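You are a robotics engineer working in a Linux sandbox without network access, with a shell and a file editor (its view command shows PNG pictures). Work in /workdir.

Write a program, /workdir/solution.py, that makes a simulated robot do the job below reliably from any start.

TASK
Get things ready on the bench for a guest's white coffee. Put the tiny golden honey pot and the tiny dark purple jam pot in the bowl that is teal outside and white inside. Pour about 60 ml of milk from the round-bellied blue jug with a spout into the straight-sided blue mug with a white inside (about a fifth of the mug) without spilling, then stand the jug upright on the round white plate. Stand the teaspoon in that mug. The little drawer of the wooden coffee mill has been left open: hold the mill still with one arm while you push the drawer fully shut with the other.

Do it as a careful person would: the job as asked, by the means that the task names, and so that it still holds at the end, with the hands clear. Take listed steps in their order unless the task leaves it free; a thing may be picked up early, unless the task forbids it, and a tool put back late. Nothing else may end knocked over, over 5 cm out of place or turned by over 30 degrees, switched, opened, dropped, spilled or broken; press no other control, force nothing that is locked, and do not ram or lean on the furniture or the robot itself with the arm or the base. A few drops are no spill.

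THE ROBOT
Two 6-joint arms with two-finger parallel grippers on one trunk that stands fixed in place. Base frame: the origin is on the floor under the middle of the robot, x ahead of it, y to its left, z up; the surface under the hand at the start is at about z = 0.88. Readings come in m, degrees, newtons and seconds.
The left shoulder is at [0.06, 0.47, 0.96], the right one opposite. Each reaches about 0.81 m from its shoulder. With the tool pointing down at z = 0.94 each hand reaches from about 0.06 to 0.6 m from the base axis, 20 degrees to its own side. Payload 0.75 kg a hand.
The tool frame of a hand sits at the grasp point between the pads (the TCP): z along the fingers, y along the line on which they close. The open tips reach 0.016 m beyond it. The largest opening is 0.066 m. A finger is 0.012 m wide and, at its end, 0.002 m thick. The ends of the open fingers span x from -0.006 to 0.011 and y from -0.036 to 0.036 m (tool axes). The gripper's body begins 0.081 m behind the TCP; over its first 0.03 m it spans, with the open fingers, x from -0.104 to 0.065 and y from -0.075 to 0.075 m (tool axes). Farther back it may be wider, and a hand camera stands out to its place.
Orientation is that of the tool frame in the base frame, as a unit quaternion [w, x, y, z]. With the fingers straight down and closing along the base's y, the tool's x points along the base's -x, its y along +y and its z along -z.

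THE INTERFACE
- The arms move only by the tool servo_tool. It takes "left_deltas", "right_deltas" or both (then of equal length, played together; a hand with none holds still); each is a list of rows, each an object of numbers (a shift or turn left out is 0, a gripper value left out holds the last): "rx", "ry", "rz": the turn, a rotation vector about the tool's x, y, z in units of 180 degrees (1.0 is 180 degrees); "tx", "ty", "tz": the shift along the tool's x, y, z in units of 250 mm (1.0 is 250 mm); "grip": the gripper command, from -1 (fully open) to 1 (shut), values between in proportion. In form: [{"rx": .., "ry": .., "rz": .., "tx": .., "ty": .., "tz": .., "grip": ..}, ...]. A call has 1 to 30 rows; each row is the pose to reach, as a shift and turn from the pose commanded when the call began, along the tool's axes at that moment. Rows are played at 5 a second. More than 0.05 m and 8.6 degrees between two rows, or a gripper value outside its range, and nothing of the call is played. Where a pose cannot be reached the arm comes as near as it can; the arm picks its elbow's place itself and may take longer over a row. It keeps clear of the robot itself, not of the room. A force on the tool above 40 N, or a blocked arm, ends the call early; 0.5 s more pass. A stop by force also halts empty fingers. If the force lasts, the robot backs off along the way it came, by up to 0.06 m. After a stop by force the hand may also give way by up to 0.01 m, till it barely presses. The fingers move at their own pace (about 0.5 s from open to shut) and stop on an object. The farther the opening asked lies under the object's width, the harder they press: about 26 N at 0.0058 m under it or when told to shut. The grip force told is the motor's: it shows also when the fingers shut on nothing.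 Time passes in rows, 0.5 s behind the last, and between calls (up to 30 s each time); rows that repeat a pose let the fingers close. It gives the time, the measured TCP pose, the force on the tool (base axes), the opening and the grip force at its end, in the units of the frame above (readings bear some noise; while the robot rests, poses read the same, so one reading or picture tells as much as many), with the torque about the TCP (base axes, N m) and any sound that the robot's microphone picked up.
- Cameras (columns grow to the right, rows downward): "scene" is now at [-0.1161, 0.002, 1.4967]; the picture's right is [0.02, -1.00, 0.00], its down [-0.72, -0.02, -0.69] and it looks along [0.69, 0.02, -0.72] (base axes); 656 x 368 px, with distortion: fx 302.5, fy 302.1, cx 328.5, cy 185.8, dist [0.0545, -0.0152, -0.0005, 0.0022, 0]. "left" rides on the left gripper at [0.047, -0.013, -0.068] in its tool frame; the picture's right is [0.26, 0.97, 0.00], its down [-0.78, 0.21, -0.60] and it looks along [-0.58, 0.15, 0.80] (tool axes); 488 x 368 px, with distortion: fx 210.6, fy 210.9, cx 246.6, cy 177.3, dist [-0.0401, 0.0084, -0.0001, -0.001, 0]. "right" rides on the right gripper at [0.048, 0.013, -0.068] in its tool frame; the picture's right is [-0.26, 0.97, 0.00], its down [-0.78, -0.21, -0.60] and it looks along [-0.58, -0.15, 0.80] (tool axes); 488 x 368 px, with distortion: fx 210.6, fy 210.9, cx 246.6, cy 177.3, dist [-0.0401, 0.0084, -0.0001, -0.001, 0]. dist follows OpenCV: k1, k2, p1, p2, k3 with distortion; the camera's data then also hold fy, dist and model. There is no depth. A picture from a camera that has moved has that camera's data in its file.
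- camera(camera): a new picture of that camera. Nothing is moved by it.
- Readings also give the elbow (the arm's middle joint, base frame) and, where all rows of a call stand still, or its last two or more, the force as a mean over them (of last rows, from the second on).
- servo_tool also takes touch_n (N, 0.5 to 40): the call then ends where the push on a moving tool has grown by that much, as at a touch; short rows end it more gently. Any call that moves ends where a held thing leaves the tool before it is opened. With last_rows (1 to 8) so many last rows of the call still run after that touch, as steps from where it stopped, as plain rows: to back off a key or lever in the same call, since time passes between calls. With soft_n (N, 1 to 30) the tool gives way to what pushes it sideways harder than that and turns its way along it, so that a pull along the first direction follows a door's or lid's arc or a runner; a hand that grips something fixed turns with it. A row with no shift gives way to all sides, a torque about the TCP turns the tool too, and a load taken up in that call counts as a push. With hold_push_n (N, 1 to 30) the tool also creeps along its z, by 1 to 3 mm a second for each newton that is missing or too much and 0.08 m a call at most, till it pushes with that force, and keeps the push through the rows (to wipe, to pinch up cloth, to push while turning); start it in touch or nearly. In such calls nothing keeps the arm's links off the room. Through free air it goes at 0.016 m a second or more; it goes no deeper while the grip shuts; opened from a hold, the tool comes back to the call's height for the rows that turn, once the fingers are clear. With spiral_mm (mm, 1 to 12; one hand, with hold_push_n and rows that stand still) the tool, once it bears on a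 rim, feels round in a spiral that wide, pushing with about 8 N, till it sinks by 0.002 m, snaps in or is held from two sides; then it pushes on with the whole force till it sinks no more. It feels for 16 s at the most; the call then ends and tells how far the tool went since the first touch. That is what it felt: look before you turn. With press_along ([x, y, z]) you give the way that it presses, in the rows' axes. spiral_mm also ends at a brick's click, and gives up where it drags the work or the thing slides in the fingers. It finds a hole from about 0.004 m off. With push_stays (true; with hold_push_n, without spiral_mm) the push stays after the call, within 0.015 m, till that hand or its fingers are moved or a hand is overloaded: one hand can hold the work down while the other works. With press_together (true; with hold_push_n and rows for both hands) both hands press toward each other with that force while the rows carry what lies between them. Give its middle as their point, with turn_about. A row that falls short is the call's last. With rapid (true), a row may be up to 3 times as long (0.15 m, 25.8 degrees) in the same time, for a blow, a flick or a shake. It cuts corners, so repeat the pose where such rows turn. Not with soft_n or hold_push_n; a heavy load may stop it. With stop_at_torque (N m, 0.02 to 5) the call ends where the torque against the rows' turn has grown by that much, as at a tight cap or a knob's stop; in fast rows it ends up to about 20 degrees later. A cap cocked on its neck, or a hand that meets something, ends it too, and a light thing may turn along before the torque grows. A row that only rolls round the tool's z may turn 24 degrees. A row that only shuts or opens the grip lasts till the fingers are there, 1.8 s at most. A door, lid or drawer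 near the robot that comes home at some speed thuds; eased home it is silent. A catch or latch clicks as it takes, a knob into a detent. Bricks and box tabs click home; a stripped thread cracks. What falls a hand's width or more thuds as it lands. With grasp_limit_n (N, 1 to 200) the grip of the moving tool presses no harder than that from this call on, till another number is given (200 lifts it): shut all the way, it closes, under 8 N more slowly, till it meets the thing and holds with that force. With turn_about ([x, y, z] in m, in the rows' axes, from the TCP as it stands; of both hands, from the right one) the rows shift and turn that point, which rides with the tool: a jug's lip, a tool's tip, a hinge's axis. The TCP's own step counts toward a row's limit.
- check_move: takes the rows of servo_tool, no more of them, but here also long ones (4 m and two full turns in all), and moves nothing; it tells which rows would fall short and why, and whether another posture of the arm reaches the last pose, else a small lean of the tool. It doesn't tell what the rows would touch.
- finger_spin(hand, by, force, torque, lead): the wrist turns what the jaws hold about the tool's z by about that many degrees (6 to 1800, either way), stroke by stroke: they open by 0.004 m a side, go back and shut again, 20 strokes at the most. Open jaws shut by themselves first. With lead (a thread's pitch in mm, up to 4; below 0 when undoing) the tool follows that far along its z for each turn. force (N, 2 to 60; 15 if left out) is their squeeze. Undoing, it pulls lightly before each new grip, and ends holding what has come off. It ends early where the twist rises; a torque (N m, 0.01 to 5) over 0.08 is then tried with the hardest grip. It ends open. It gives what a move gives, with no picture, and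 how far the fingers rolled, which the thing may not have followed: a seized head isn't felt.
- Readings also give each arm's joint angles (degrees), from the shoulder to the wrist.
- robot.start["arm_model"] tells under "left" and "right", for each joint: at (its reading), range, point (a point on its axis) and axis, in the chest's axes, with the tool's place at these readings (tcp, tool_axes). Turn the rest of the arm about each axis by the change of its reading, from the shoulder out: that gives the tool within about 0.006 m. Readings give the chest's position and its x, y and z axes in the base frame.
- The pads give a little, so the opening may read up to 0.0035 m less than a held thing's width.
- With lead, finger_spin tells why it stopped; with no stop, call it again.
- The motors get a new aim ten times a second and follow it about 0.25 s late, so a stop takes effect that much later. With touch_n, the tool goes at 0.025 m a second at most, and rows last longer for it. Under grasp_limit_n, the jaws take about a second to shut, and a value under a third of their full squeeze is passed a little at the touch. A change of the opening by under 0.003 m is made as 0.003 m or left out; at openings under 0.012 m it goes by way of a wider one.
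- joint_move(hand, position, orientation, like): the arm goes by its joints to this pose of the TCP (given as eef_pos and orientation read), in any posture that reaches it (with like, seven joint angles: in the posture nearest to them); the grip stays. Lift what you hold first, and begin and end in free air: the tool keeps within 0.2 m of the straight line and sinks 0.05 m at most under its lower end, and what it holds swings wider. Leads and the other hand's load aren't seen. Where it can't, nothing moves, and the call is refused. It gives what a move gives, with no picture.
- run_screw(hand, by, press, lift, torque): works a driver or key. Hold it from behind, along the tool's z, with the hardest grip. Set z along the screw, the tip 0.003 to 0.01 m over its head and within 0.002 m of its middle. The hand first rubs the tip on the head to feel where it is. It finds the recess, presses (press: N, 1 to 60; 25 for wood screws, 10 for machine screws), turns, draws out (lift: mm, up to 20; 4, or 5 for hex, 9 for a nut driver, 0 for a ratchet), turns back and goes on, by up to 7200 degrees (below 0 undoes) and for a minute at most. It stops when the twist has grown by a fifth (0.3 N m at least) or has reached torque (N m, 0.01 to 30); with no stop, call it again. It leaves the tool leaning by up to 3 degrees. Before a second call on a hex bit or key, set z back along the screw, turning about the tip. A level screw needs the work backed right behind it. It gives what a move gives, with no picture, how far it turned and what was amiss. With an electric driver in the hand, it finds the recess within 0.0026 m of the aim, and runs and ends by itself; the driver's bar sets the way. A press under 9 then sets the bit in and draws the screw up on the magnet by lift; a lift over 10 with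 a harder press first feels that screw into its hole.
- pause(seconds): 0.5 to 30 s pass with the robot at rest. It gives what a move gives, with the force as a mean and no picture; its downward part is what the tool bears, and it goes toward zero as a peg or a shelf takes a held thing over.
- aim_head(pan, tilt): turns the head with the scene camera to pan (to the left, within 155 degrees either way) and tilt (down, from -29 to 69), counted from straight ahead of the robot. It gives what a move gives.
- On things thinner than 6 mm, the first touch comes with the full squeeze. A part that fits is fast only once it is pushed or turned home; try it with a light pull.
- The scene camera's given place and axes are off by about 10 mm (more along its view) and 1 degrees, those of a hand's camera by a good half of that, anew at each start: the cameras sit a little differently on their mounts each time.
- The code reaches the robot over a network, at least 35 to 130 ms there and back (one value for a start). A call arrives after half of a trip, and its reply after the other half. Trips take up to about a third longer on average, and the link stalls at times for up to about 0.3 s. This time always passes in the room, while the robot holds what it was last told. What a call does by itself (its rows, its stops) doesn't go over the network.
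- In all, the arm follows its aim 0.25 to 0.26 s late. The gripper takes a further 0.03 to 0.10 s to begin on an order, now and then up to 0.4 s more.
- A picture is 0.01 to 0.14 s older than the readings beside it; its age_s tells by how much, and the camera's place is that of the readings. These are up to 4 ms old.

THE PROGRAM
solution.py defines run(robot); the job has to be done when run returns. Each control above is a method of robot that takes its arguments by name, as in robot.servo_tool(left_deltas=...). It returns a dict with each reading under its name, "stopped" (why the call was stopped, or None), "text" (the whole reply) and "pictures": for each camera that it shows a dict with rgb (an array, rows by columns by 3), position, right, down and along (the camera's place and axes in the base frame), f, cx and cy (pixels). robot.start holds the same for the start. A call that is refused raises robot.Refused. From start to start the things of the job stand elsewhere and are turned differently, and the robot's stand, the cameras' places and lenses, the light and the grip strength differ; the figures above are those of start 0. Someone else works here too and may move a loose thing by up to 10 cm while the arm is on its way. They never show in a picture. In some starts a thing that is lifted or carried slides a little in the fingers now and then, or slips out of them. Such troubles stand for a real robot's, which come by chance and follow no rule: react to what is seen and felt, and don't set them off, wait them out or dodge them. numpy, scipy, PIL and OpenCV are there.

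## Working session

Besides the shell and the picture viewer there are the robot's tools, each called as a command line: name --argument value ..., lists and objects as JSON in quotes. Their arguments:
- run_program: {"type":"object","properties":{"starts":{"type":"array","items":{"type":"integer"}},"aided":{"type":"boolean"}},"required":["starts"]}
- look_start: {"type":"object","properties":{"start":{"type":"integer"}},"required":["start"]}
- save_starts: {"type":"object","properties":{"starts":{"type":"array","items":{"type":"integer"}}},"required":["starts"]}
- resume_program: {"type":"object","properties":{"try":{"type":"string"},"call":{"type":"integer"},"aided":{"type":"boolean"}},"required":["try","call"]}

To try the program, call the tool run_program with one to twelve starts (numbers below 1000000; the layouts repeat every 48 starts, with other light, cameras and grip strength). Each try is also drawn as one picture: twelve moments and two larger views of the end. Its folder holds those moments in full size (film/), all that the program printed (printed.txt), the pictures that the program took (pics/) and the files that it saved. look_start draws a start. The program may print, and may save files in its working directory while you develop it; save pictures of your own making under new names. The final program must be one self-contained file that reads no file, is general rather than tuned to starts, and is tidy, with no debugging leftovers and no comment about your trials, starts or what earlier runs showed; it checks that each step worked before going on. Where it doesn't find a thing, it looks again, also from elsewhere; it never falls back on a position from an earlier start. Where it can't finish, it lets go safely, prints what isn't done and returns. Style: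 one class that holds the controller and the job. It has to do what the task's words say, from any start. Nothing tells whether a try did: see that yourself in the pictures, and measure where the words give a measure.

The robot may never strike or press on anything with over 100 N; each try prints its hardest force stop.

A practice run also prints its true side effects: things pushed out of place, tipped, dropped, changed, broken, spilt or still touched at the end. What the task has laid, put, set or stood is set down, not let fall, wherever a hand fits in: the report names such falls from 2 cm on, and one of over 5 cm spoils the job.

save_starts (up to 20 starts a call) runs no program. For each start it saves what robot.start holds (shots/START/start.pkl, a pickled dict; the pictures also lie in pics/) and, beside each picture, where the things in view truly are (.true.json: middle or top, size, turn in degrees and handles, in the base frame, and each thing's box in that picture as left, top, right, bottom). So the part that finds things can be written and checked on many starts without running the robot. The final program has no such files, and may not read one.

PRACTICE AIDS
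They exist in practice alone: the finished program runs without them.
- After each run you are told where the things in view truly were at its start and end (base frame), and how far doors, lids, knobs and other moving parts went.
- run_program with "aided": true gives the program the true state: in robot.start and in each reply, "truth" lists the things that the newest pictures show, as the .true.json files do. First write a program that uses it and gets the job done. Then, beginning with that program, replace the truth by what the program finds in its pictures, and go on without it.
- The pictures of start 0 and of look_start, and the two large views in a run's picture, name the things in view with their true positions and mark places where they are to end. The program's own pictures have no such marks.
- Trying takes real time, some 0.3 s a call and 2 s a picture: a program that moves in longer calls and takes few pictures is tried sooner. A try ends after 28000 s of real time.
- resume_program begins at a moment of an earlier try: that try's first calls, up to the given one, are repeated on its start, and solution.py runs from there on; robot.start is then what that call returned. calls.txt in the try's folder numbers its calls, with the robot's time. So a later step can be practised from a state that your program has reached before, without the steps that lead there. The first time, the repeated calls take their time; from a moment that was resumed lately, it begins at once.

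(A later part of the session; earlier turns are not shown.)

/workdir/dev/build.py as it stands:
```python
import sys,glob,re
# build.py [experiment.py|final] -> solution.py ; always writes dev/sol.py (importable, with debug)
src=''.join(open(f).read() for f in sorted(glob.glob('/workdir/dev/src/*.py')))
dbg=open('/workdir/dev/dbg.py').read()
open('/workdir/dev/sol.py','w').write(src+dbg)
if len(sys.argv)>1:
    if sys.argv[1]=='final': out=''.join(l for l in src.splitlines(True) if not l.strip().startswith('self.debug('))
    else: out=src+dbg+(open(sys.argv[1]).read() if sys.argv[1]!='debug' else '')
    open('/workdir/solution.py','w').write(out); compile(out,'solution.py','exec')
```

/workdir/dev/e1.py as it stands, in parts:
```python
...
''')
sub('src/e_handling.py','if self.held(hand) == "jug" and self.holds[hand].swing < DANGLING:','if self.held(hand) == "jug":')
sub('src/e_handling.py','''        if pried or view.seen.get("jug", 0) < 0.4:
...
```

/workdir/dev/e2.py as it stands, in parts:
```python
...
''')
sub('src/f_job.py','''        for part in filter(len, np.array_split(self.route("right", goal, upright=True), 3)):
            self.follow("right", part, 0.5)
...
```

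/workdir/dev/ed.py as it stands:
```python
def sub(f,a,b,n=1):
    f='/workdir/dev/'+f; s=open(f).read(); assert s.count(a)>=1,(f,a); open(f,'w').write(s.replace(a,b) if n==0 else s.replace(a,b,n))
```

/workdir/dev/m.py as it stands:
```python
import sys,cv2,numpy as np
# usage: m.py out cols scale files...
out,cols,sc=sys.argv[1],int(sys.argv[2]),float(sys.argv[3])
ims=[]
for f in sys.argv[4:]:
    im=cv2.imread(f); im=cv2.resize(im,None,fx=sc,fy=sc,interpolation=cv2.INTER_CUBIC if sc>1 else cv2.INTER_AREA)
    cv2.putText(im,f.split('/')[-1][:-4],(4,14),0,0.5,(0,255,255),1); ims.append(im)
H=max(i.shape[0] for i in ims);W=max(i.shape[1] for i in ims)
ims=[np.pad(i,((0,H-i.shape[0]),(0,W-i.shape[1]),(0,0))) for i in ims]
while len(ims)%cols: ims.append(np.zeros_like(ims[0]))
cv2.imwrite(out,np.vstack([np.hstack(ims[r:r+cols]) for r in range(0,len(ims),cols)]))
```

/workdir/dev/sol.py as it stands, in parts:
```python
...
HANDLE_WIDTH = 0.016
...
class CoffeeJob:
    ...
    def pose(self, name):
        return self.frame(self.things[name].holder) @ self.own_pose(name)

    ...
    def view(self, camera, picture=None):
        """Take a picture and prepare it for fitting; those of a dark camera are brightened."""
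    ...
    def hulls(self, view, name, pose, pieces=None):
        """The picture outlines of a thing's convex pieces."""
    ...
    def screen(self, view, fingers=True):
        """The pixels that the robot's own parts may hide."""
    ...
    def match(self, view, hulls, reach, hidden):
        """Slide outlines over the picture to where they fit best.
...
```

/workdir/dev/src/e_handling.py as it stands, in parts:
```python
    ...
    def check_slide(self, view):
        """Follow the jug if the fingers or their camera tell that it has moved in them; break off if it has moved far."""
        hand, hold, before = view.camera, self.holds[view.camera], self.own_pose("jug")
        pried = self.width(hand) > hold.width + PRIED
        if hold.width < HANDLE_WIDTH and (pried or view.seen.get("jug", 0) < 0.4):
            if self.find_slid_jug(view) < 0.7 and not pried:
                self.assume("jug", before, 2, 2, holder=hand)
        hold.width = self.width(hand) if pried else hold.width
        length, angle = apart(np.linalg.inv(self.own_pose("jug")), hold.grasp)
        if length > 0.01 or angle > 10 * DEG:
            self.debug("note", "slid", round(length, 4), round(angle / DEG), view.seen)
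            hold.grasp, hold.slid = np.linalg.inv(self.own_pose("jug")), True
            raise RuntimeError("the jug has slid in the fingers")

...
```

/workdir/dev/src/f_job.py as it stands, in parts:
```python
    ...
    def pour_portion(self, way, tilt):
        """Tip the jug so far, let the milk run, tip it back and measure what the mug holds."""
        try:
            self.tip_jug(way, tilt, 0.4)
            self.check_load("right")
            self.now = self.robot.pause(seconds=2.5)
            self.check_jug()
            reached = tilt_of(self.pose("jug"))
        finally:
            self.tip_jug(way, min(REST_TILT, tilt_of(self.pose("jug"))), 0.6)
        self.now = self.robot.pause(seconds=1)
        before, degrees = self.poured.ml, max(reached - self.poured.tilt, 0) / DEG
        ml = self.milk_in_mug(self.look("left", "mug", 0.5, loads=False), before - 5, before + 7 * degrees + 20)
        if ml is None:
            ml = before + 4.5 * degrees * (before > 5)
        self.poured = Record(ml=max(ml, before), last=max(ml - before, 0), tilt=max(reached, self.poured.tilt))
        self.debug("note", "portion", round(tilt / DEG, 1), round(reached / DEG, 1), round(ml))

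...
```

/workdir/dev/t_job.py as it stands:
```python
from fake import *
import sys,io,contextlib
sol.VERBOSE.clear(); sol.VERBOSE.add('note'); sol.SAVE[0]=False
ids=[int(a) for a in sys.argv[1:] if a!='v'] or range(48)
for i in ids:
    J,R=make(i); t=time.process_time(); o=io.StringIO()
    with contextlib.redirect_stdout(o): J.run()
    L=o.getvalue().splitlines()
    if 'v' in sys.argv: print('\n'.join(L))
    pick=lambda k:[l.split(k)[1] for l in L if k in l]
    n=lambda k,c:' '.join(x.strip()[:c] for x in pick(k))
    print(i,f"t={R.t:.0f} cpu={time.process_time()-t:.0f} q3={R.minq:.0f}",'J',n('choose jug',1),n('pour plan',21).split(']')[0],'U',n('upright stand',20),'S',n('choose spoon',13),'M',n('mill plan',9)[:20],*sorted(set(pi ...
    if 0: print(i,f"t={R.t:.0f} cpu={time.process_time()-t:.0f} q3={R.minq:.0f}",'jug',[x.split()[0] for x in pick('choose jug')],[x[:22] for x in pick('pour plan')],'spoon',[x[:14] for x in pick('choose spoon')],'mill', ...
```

View /tmp/a.png

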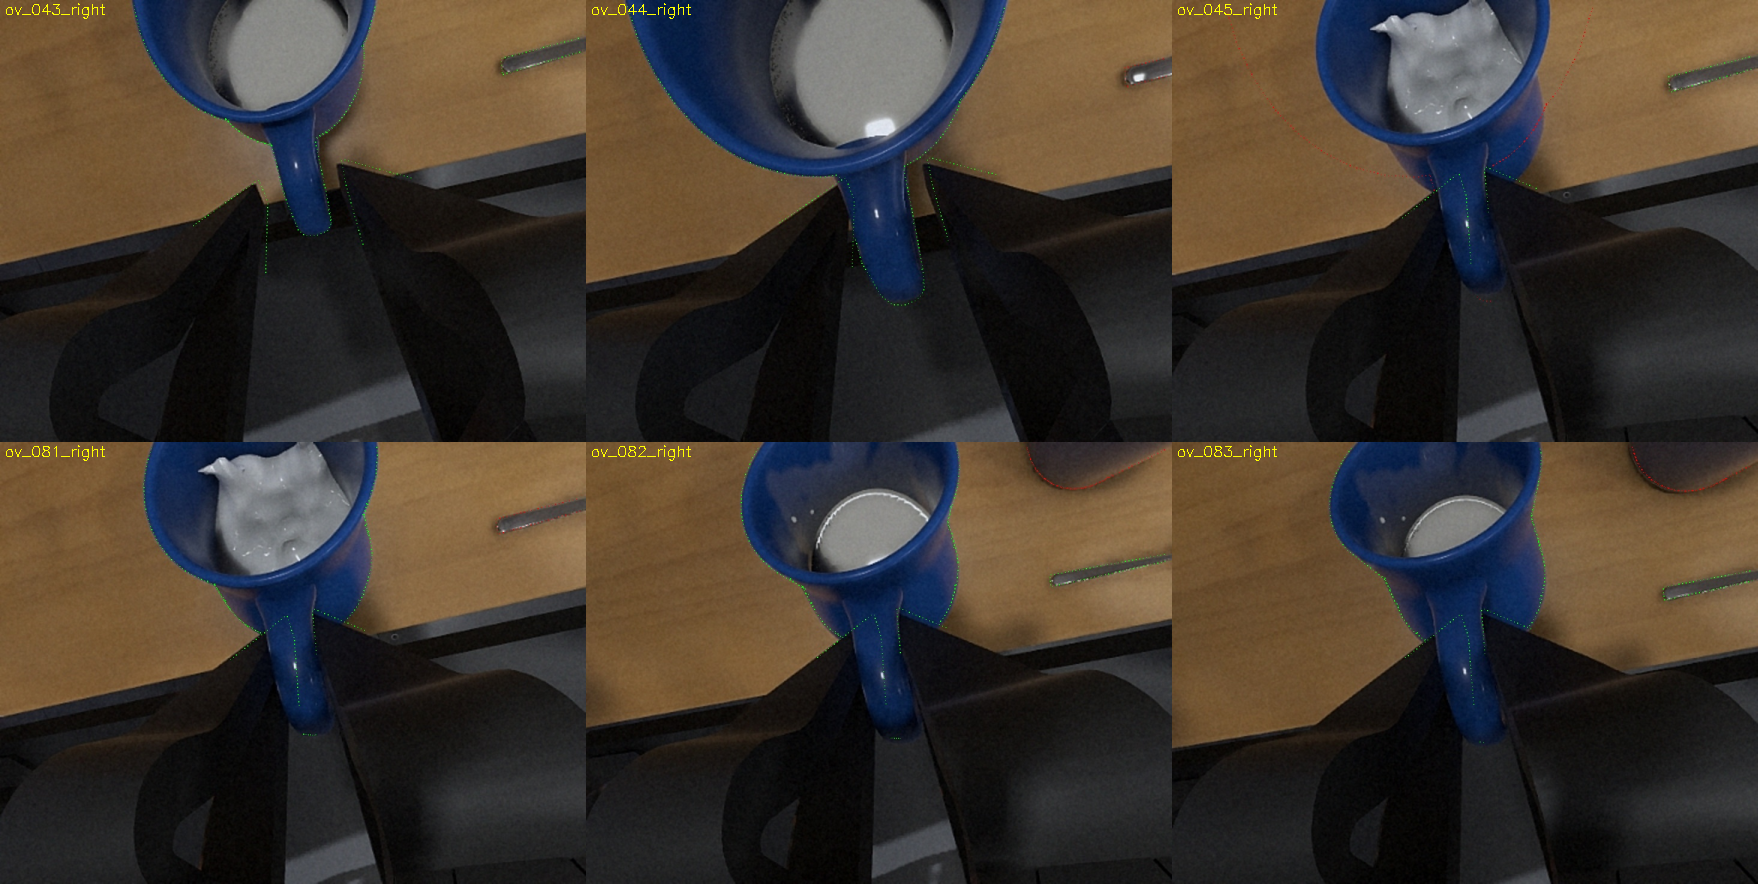

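```bash
cd /workdir/dev; cat > /tmp/e.py <<'E'
from ed import sub
sub('src/e_handling.py','''        if hold.width < HANDLE_WIDTH and (pried or view.seen.get("jug", 0) < 0.4):
''','''        cover = self.match(view, self.hulls(view, "jug", self.pose("jug")), 0, self.screen(view)).score
        if hold.width < HANDLE_WIDTH and (pried or cover < 0.28 and view.seen.get("jug", 0) < 0.4):
''')
E
PYTHONPATH=. python3 /tmp/e.py; cat t_milk.py; grep -h MILK ../runs/051_start2*/log.txt | awk '{print $8}' | sort -n | tr '\n' ' '; python3 m.py /tmp/a.png 2 0.9 ../runs/051_start248/ov_0{47,50,53,56}_left.jpg
```

```text
from snap import *
rows=[]
for run in sys.argv[1:]:
    R=[r for r in pickle.load(open(f'/workdir/runs/{run}/rec.pkl','rb')) if r[0]=='milk'][-4:]
    ml=[l.split()[-1] for l in open(f'/workdir/runs/{run}/log.txt') if 'portion' in l][-4:]
    ims=[]
    for (_,lens,pose,poses,hid),m in zip(R,ml):
        v=Record(lens=lens,pose=pose,back=np.linalg.inv(pose)); mug=poses['mug']
        c=CoffeeJob.project(v,moved(mug,np.array([[0,0,.07]])))[0]; r=np.ptp(CoffeeJob.project(v,moved(mug,ring(.039,.088))),axis=0).max(); S=270; z=S/r/1.15
        im=cv2.warpAffine(np.ascontiguousarray(lens['rgb'][:,:,::-1]),np.c_[np.eye(2)*z,S/2-c*z],(S,S),flags=cv2.INTER_CUBIC)
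        for q in CoffeeJob.project(v,moved(mug,ring(MUG_RADIUS,MUG_FLOOR+float(m)/3484,24))): cv2.circle(im,tuple(np.int32((q-c)*z+S/2)),1,(0,0,255),-1)
        cv2.putText(im,run[-3:]+' '+m,(2,16),0,.6,(0,255,255),2); ims.append(im)
    rows+=[ims[0]*0]*(4-len(ims))+ims
sheet(rows,8)
0.019 0.022 0.023 0.024 0.028 0.034 0.036 0.038 0.047 0.048 0.049 0.051 0.055 0.058 0.060 0.062 0.063 0.063 0.067 0.069 0.070 0.071 0.072 0.073 0.073 0.074 0.077 0.077 0.077 0.078 0.079 0.079 0.081 0.081 0.081 0.082 0.083 0.083 0.085 0.087 0.088 0.090 0.091 0.092 0.093 0.095 0.095 0.101 
```

View /tmp/a.png

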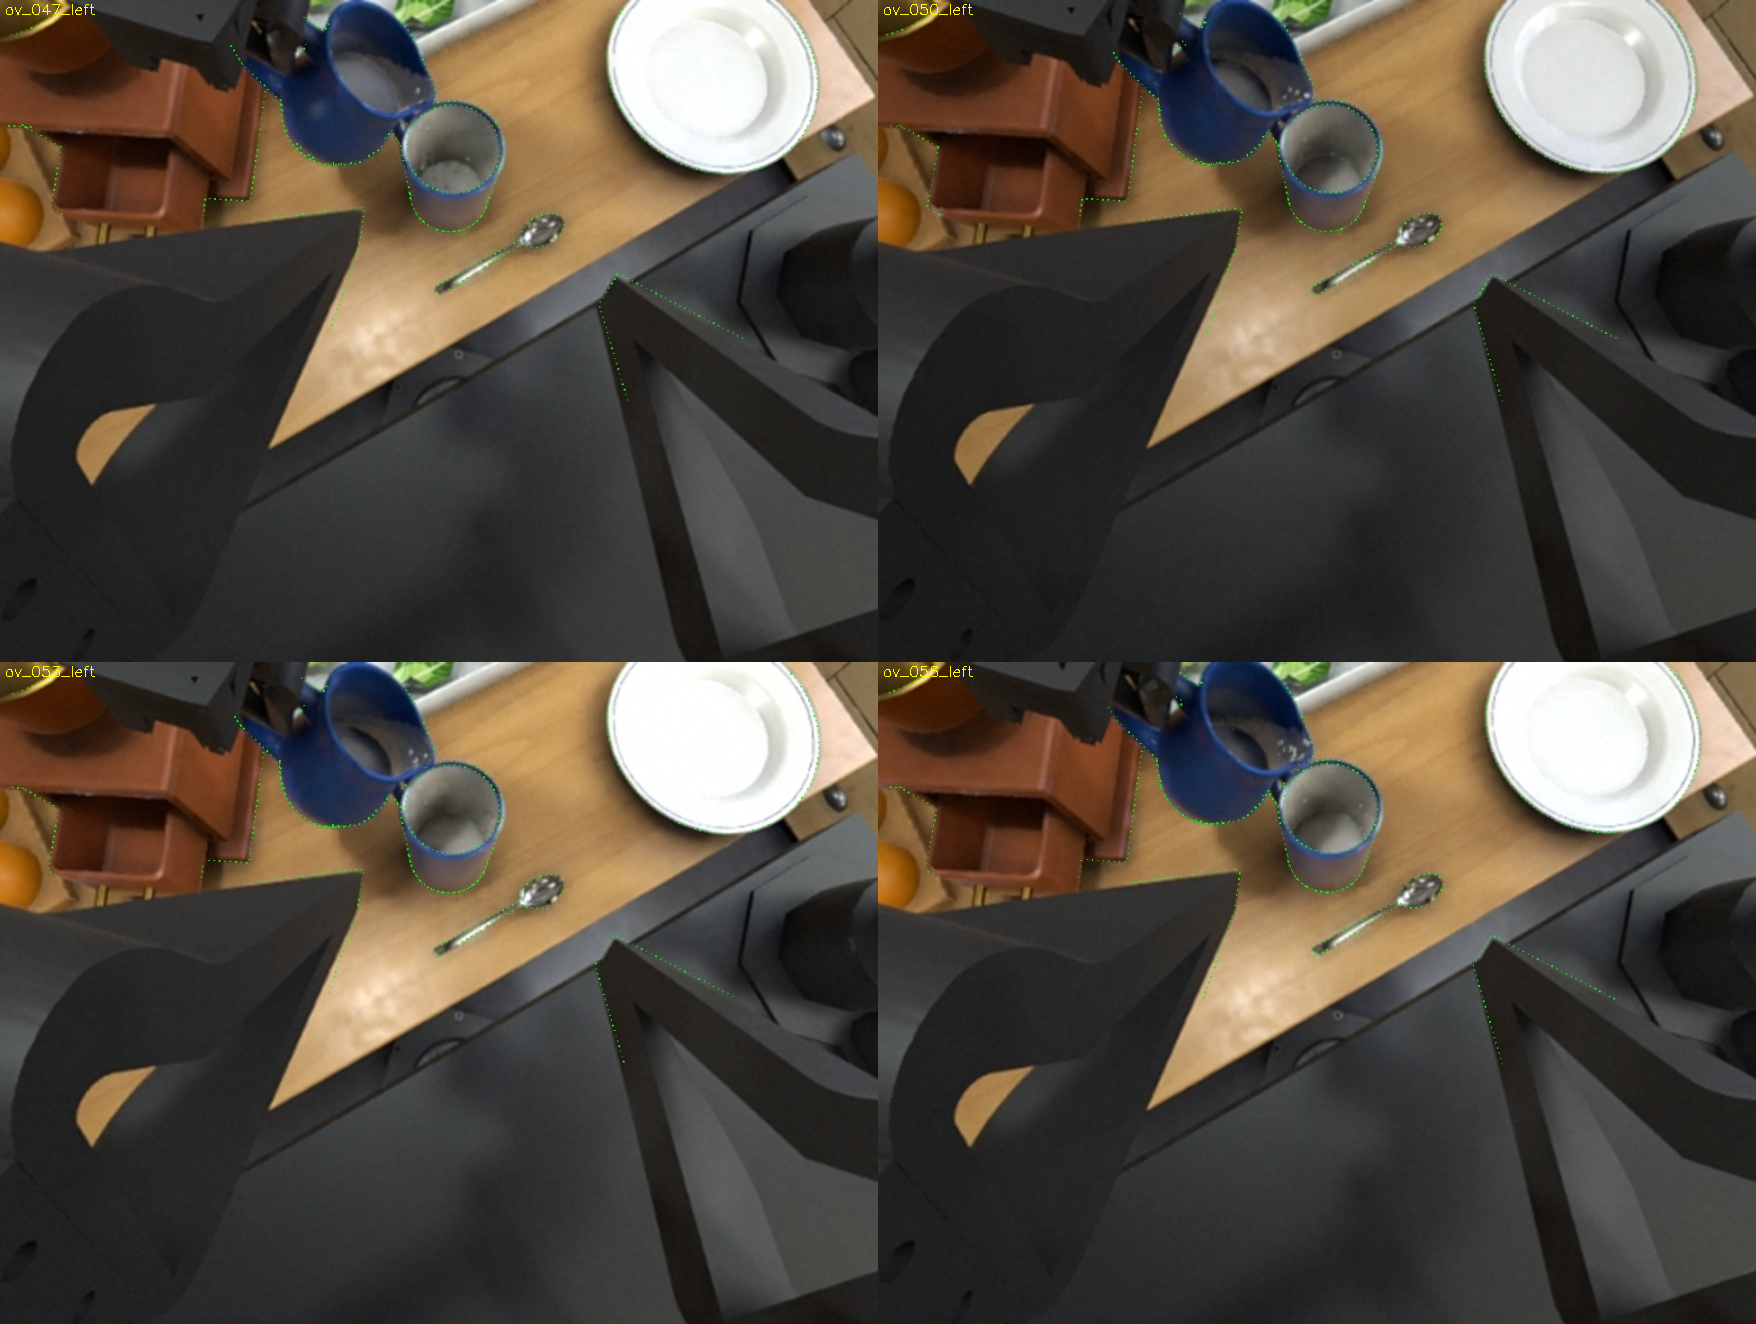

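```bash
cd /workdir; cat > /tmp/p.py <<'E'
import glob,re,numpy as np
X=[];Y=[]
for f in sorted(glob.glob('runs/0[345]*/log.txt')):
    if not re.match(r'runs/0(37|43|44|48|51)',f): continue
    L=open(f).read().splitlines(); P=[]; st=None
    for l in L:
        if 'MILK' in l: st=float(l.split()[7]); lv=int(l.split()[5])
        if ' portion ' in l: a=l.split(); P.append((float(a[2]),float(a[3]),int(a[4]),st,lv))
    if P: print(f[5:17],' | '.join(f"{a} {b} {c}{'?' if s<0.0355 else ''}" for a,b,c,s,lv in P))
    for i in range(1,len(P)):
        if P[i-1][2]>5 and min(P[i][3],P[i-1][3])>0.036:
            X.append((P[i][1]-P[i-1][1],P[i-1][2]-(P[i-2][2] if i>1 else 0),1,P[i][0]-P[i-1][1])); Y.append(P[i][2]-P[i-1][2])
X=np.array(X);Y=np.array(Y)
for c in ([0],[0,1],[0,1,2],[3,1],[3,1,2],[0,2]):
    b=np.linalg.lstsq(X[:,c],Y,rcond=None)[0]; print(c,b.round(2),(X[:,c]@b-Y).std().round(1),len(Y))
E
python3 /tmp/p.py
```

```text
037_start200 53.5 53.0 0? | 60.5 60.9 12 | 67.7 67.8 45 | 68.5 68.9 57
037_start201 53.5 53.2 5 | 60.7 61.1 44 | 61.8 63.5 59
037_start202 53.5 52.9 0? | 60.4 60.5 0? | 68.0 68.2 0 | 75.7 75.7 0 | 83.2 83.1 63
037_start204 53.5 48.0 0? | 55.5 55.6 0? | 63.1 63.0 40 | 64.2 64.2 51 | 65.2 65.4 59
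037_start205 53.5 53.7 0? | 61.2 60.8 16 | 66.9 67.2 49 | 67.5 67.6 56
037_start206 53.5 53.9 0 | 61.4 61.1 16 | 67.2 67.6 51 | 67.9 67.9 56
037_start207 53.5 52.9 0? | 60.4 60.4 9 | 67.9 68.0 16 | 74.5 74.5 64
037_start208 53.5 53.1 0 | 60.6 60.5 0? | 68.0 68.1 38 | 69.7 69.7 49 | 70.9 71.1 56
037_start209 53.5 50.4 0 | 57.9 53.5 0 | 61.0 61.1 0 | 68.6 68.4 31 | 71.3 71.8 54 | 72.1 72.0 57
037_start210 53.5 52.7 0? | 60.2 59.9 0? | 67.4 67.3 0? | 74.8 74.6 47 | 74.9 75.1 63
037_start211 53.5 51.7 0 | 59.2 58.9 33 | 61.6 61.4 47 | 62.7 62.3 54 | 62.9 62.8 61
043_start201 53.5 52.9 0 | 60.4 60.8 44 | 61.3 62.0 52 | 62.8 63.3 61
043_start203 53.5 53.5 0 | 61.0 60.7 24 | 65.1 65.0 47 | 66.0 66.3 57
043_start212 53.5 53.3 0? | 60.8 60.6 0? | 68.1 67.9 51 | 68.2 68.5 56
043_start213 53.5 52.3 0 | 59.8 60.2 0 | 67.7 67.5 47 | 67.8 67.7 47 | 69.7 69.6 57
043_start214 53.5 51.7 0? | 59.2 59.1 0? | 66.6 66.7 45 | 67.0 67.3 54 | 67.8 67.8 56
043_start215 53.5 53.0 0? | 60.5 60.5 0? | 68.0 68.2 0? | 75.7 75.6 0? | 83.1 83.3 40 | 84.5 84.5 63
043_start216 53.5 55.1 17 | 60.8 61.1 49 | 61.4 61.8 56
043_start217 53.5 53.7 0 | 61.2 60.8 23 | 65.5 65.3 44 | 66.9 66.9 56
043_start218 53.5 53.6 10 | 60.7 60.9 47 | 61.2 61.7 54 | 62.3 62.7 57
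043_start219 53.5 52.7 0? | 60.2 60.2 0? | 67.7 67.6 2? | 75.1 75.1 28 | 78.9 79.0 30 | 83.6 83.5 64
043_start220 53.5 54.1 0? | 61.6 61.3 24 | 65.6 65.7 51 | 66.0 66.2 57
043_start221 53.5 53.1 0? | 60.6 60.5 38 | 62.0 62.1 51 | 63.0 62.9 54 | 63.6 63.6 61
044_start222 53.5 52.2 0 | 59.7 59.4 35 | 61.7 62.0 51 | 62.7 62.8 56
044_start223 53.5 53.2 0 | 60.7 60.6 38 | 62.2 62.1 49 | 63.3 63.0 56
044_start224 53.5 54.0 0 | 61.5 61.5 28 | 65.1 65.2 47 | 66.3 66.8 57
044_start226 53.5 54.1 7 | 61.6 61.7 44 | 62.5 62.3 51 | 63.5 63.2 54 | 64.0 63.9 57
044_start227 53.5 53.2 0? | 60.7 61.4 10 | 68.5 69.4 49 | 69.7 65.3 59
044_start228 53.5 54.9 0? | 62.4 62.5 14 | 68.9 69.0 45 | 69.8 70.1 51 | 71.3 71.6 57
044_start229 53.5 52.5 0? | 60.0 60.0 33 | 62.6 62.1 47 | 63.4 63.4 52 | 64.3 63.9 61
044_start231 53.5 53.4 0? | 60.9 60.8 30 | 64.1 64.5 52 | 64.8 65.3 57
044_start232 53.5 52.9 3 | 60.4 60.5 16 | 66.7 66.8 45 | 67.7 67.8 52 | 68.7 68.9 57
044_start233 53.5 53.4 0 | 60.9 60.7 45 | 61.0 61.5 51 | 62.7 62.9 56
048_start0/l 53.5 54.0 0 | 61.5 61.4 30 | 64.7 64.7 47 | 65.8 65.9 56
048_start215 53.5 53.7 0 | 61.2 61.2 0 | 68.7 68.8 35 | 71.0 71.3 52 | 71.7 71.9 56
048_start225 53.5 53.0 0 | 60.5 60.3 26 | 64.3 64.5 45 | 65.9 65.8 56
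048_start234 53.5 53.1 0? | 60.6 61.2 14 | 67.6 68.1 49 | 68.4 69.1 56
048_start235 53.5 55.5 0 | 63.0 63.1 31 | 66.1 66.0 51 | 66.6 66.9 56
048_start236 53.5 53.4 0? | 60.9 60.7 0? | 68.2 68.1 38 | 69.7 69.8 47 | 71.4 71.9 57
048_start237 53.5 53.4 0? | 60.9 61.3 30 | 64.6 65.1 54 | 65.4 66.2 59
051_start238 53.5 53.1 0? | 60.6 61.1 10 | 68.2 69.0 49 | 69.3 70.2 57
051_start239 53.5 52.7 0 | 60.2 60.7 17 | 66.4 66.7 49 | 67.0 67.1 57
051_start240 53.5 54.0 0 | 61.5 61.2 28 | 64.9 64.8 47 | 65.9 66.7 56
051_start241 53.5 53.9 3 | 61.4 61.8 14 | 68.4 68.1 49 | 68.4 68.7 54 | 69.3 69.1 59
051_start242 53.5 52.0 0? | 59.5 59.5 23 | 64.2 64.8 49 | 65.3 65.6 52 | 66.6 67.0 59
051_start243 53.5 54.1 0? | 61.6 61.7 26 | 65.7 66.3 52 | 66.6 67.0 54 | 67.9 68.1 63
051_start244 53.5 52.7 0 | 60.2 60.1 19 | 65.5 65.8 47 | 66.6 67.4 61
051_start245 53.5 53.5 0? | 61.0 61.4 14 | 67.9 69.0 47 | 69.5 70.4 57
051_start246 53.5 53.1 0? | 60.6 60.4 17 | 66.2 66.3 49 | 66.6 66.8 54 | 67.5 66.2 54 | 67.8 68.0 61
051_start248 53.5 54.4 0 | 61.9 62.3 33 | 64.9 64.8 44? | 66.7 67.2 70
051_start249 53.5 53.9 10 | 61.0 61.0 47 | 61.3 62.2 57
[0] [5.] 5.7 107
[0, 1] [4.49 0.13] 5.3 107
[0, 1, 2] [4.29 0.09 1.81] 5.2 107
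[3, 1] [4.76 0.14] 4.9 107
[3, 1, 2] [4.64 0.12 1.05] 4.9 107
[0, 2] [4.15 4.07] 5.3 107
```

```bash
cd /workdir/dev; cat > /tmp/e.py <<'E'
from ed import sub
sub('src/f_job.py','''            ml = before + 4.5 * degrees * (before > 5)
''','''            ml = before + (4.5 * degrees + 0.15 * self.poured.last) * (before > 5)
''')
E
PYTHONPATH=. python3 /tmp/e.py; export OMP_NUM_THREADS=1; python3 build.py debug; python3 t_job.py 0 5 2>&1 | tail -4
```

```text
0 t=234 cpu=4 q3=43 J l 0.0123 [160.   8. U 0.0072 0.033 36 S left 0.0384 [ M 0.0264 le 
5 t=226 cpu=3 q3=33 J l 0.0078 [320. -16. U 0.0039 0.067 34 S left 0.0356 [ M 0.0269 le LIFT jug 0.015 180 [0.005 0.005 0.005 0.001 0.001 0.003] [0.008 0.008 0.008 0.008 0.008 0.008] 
```

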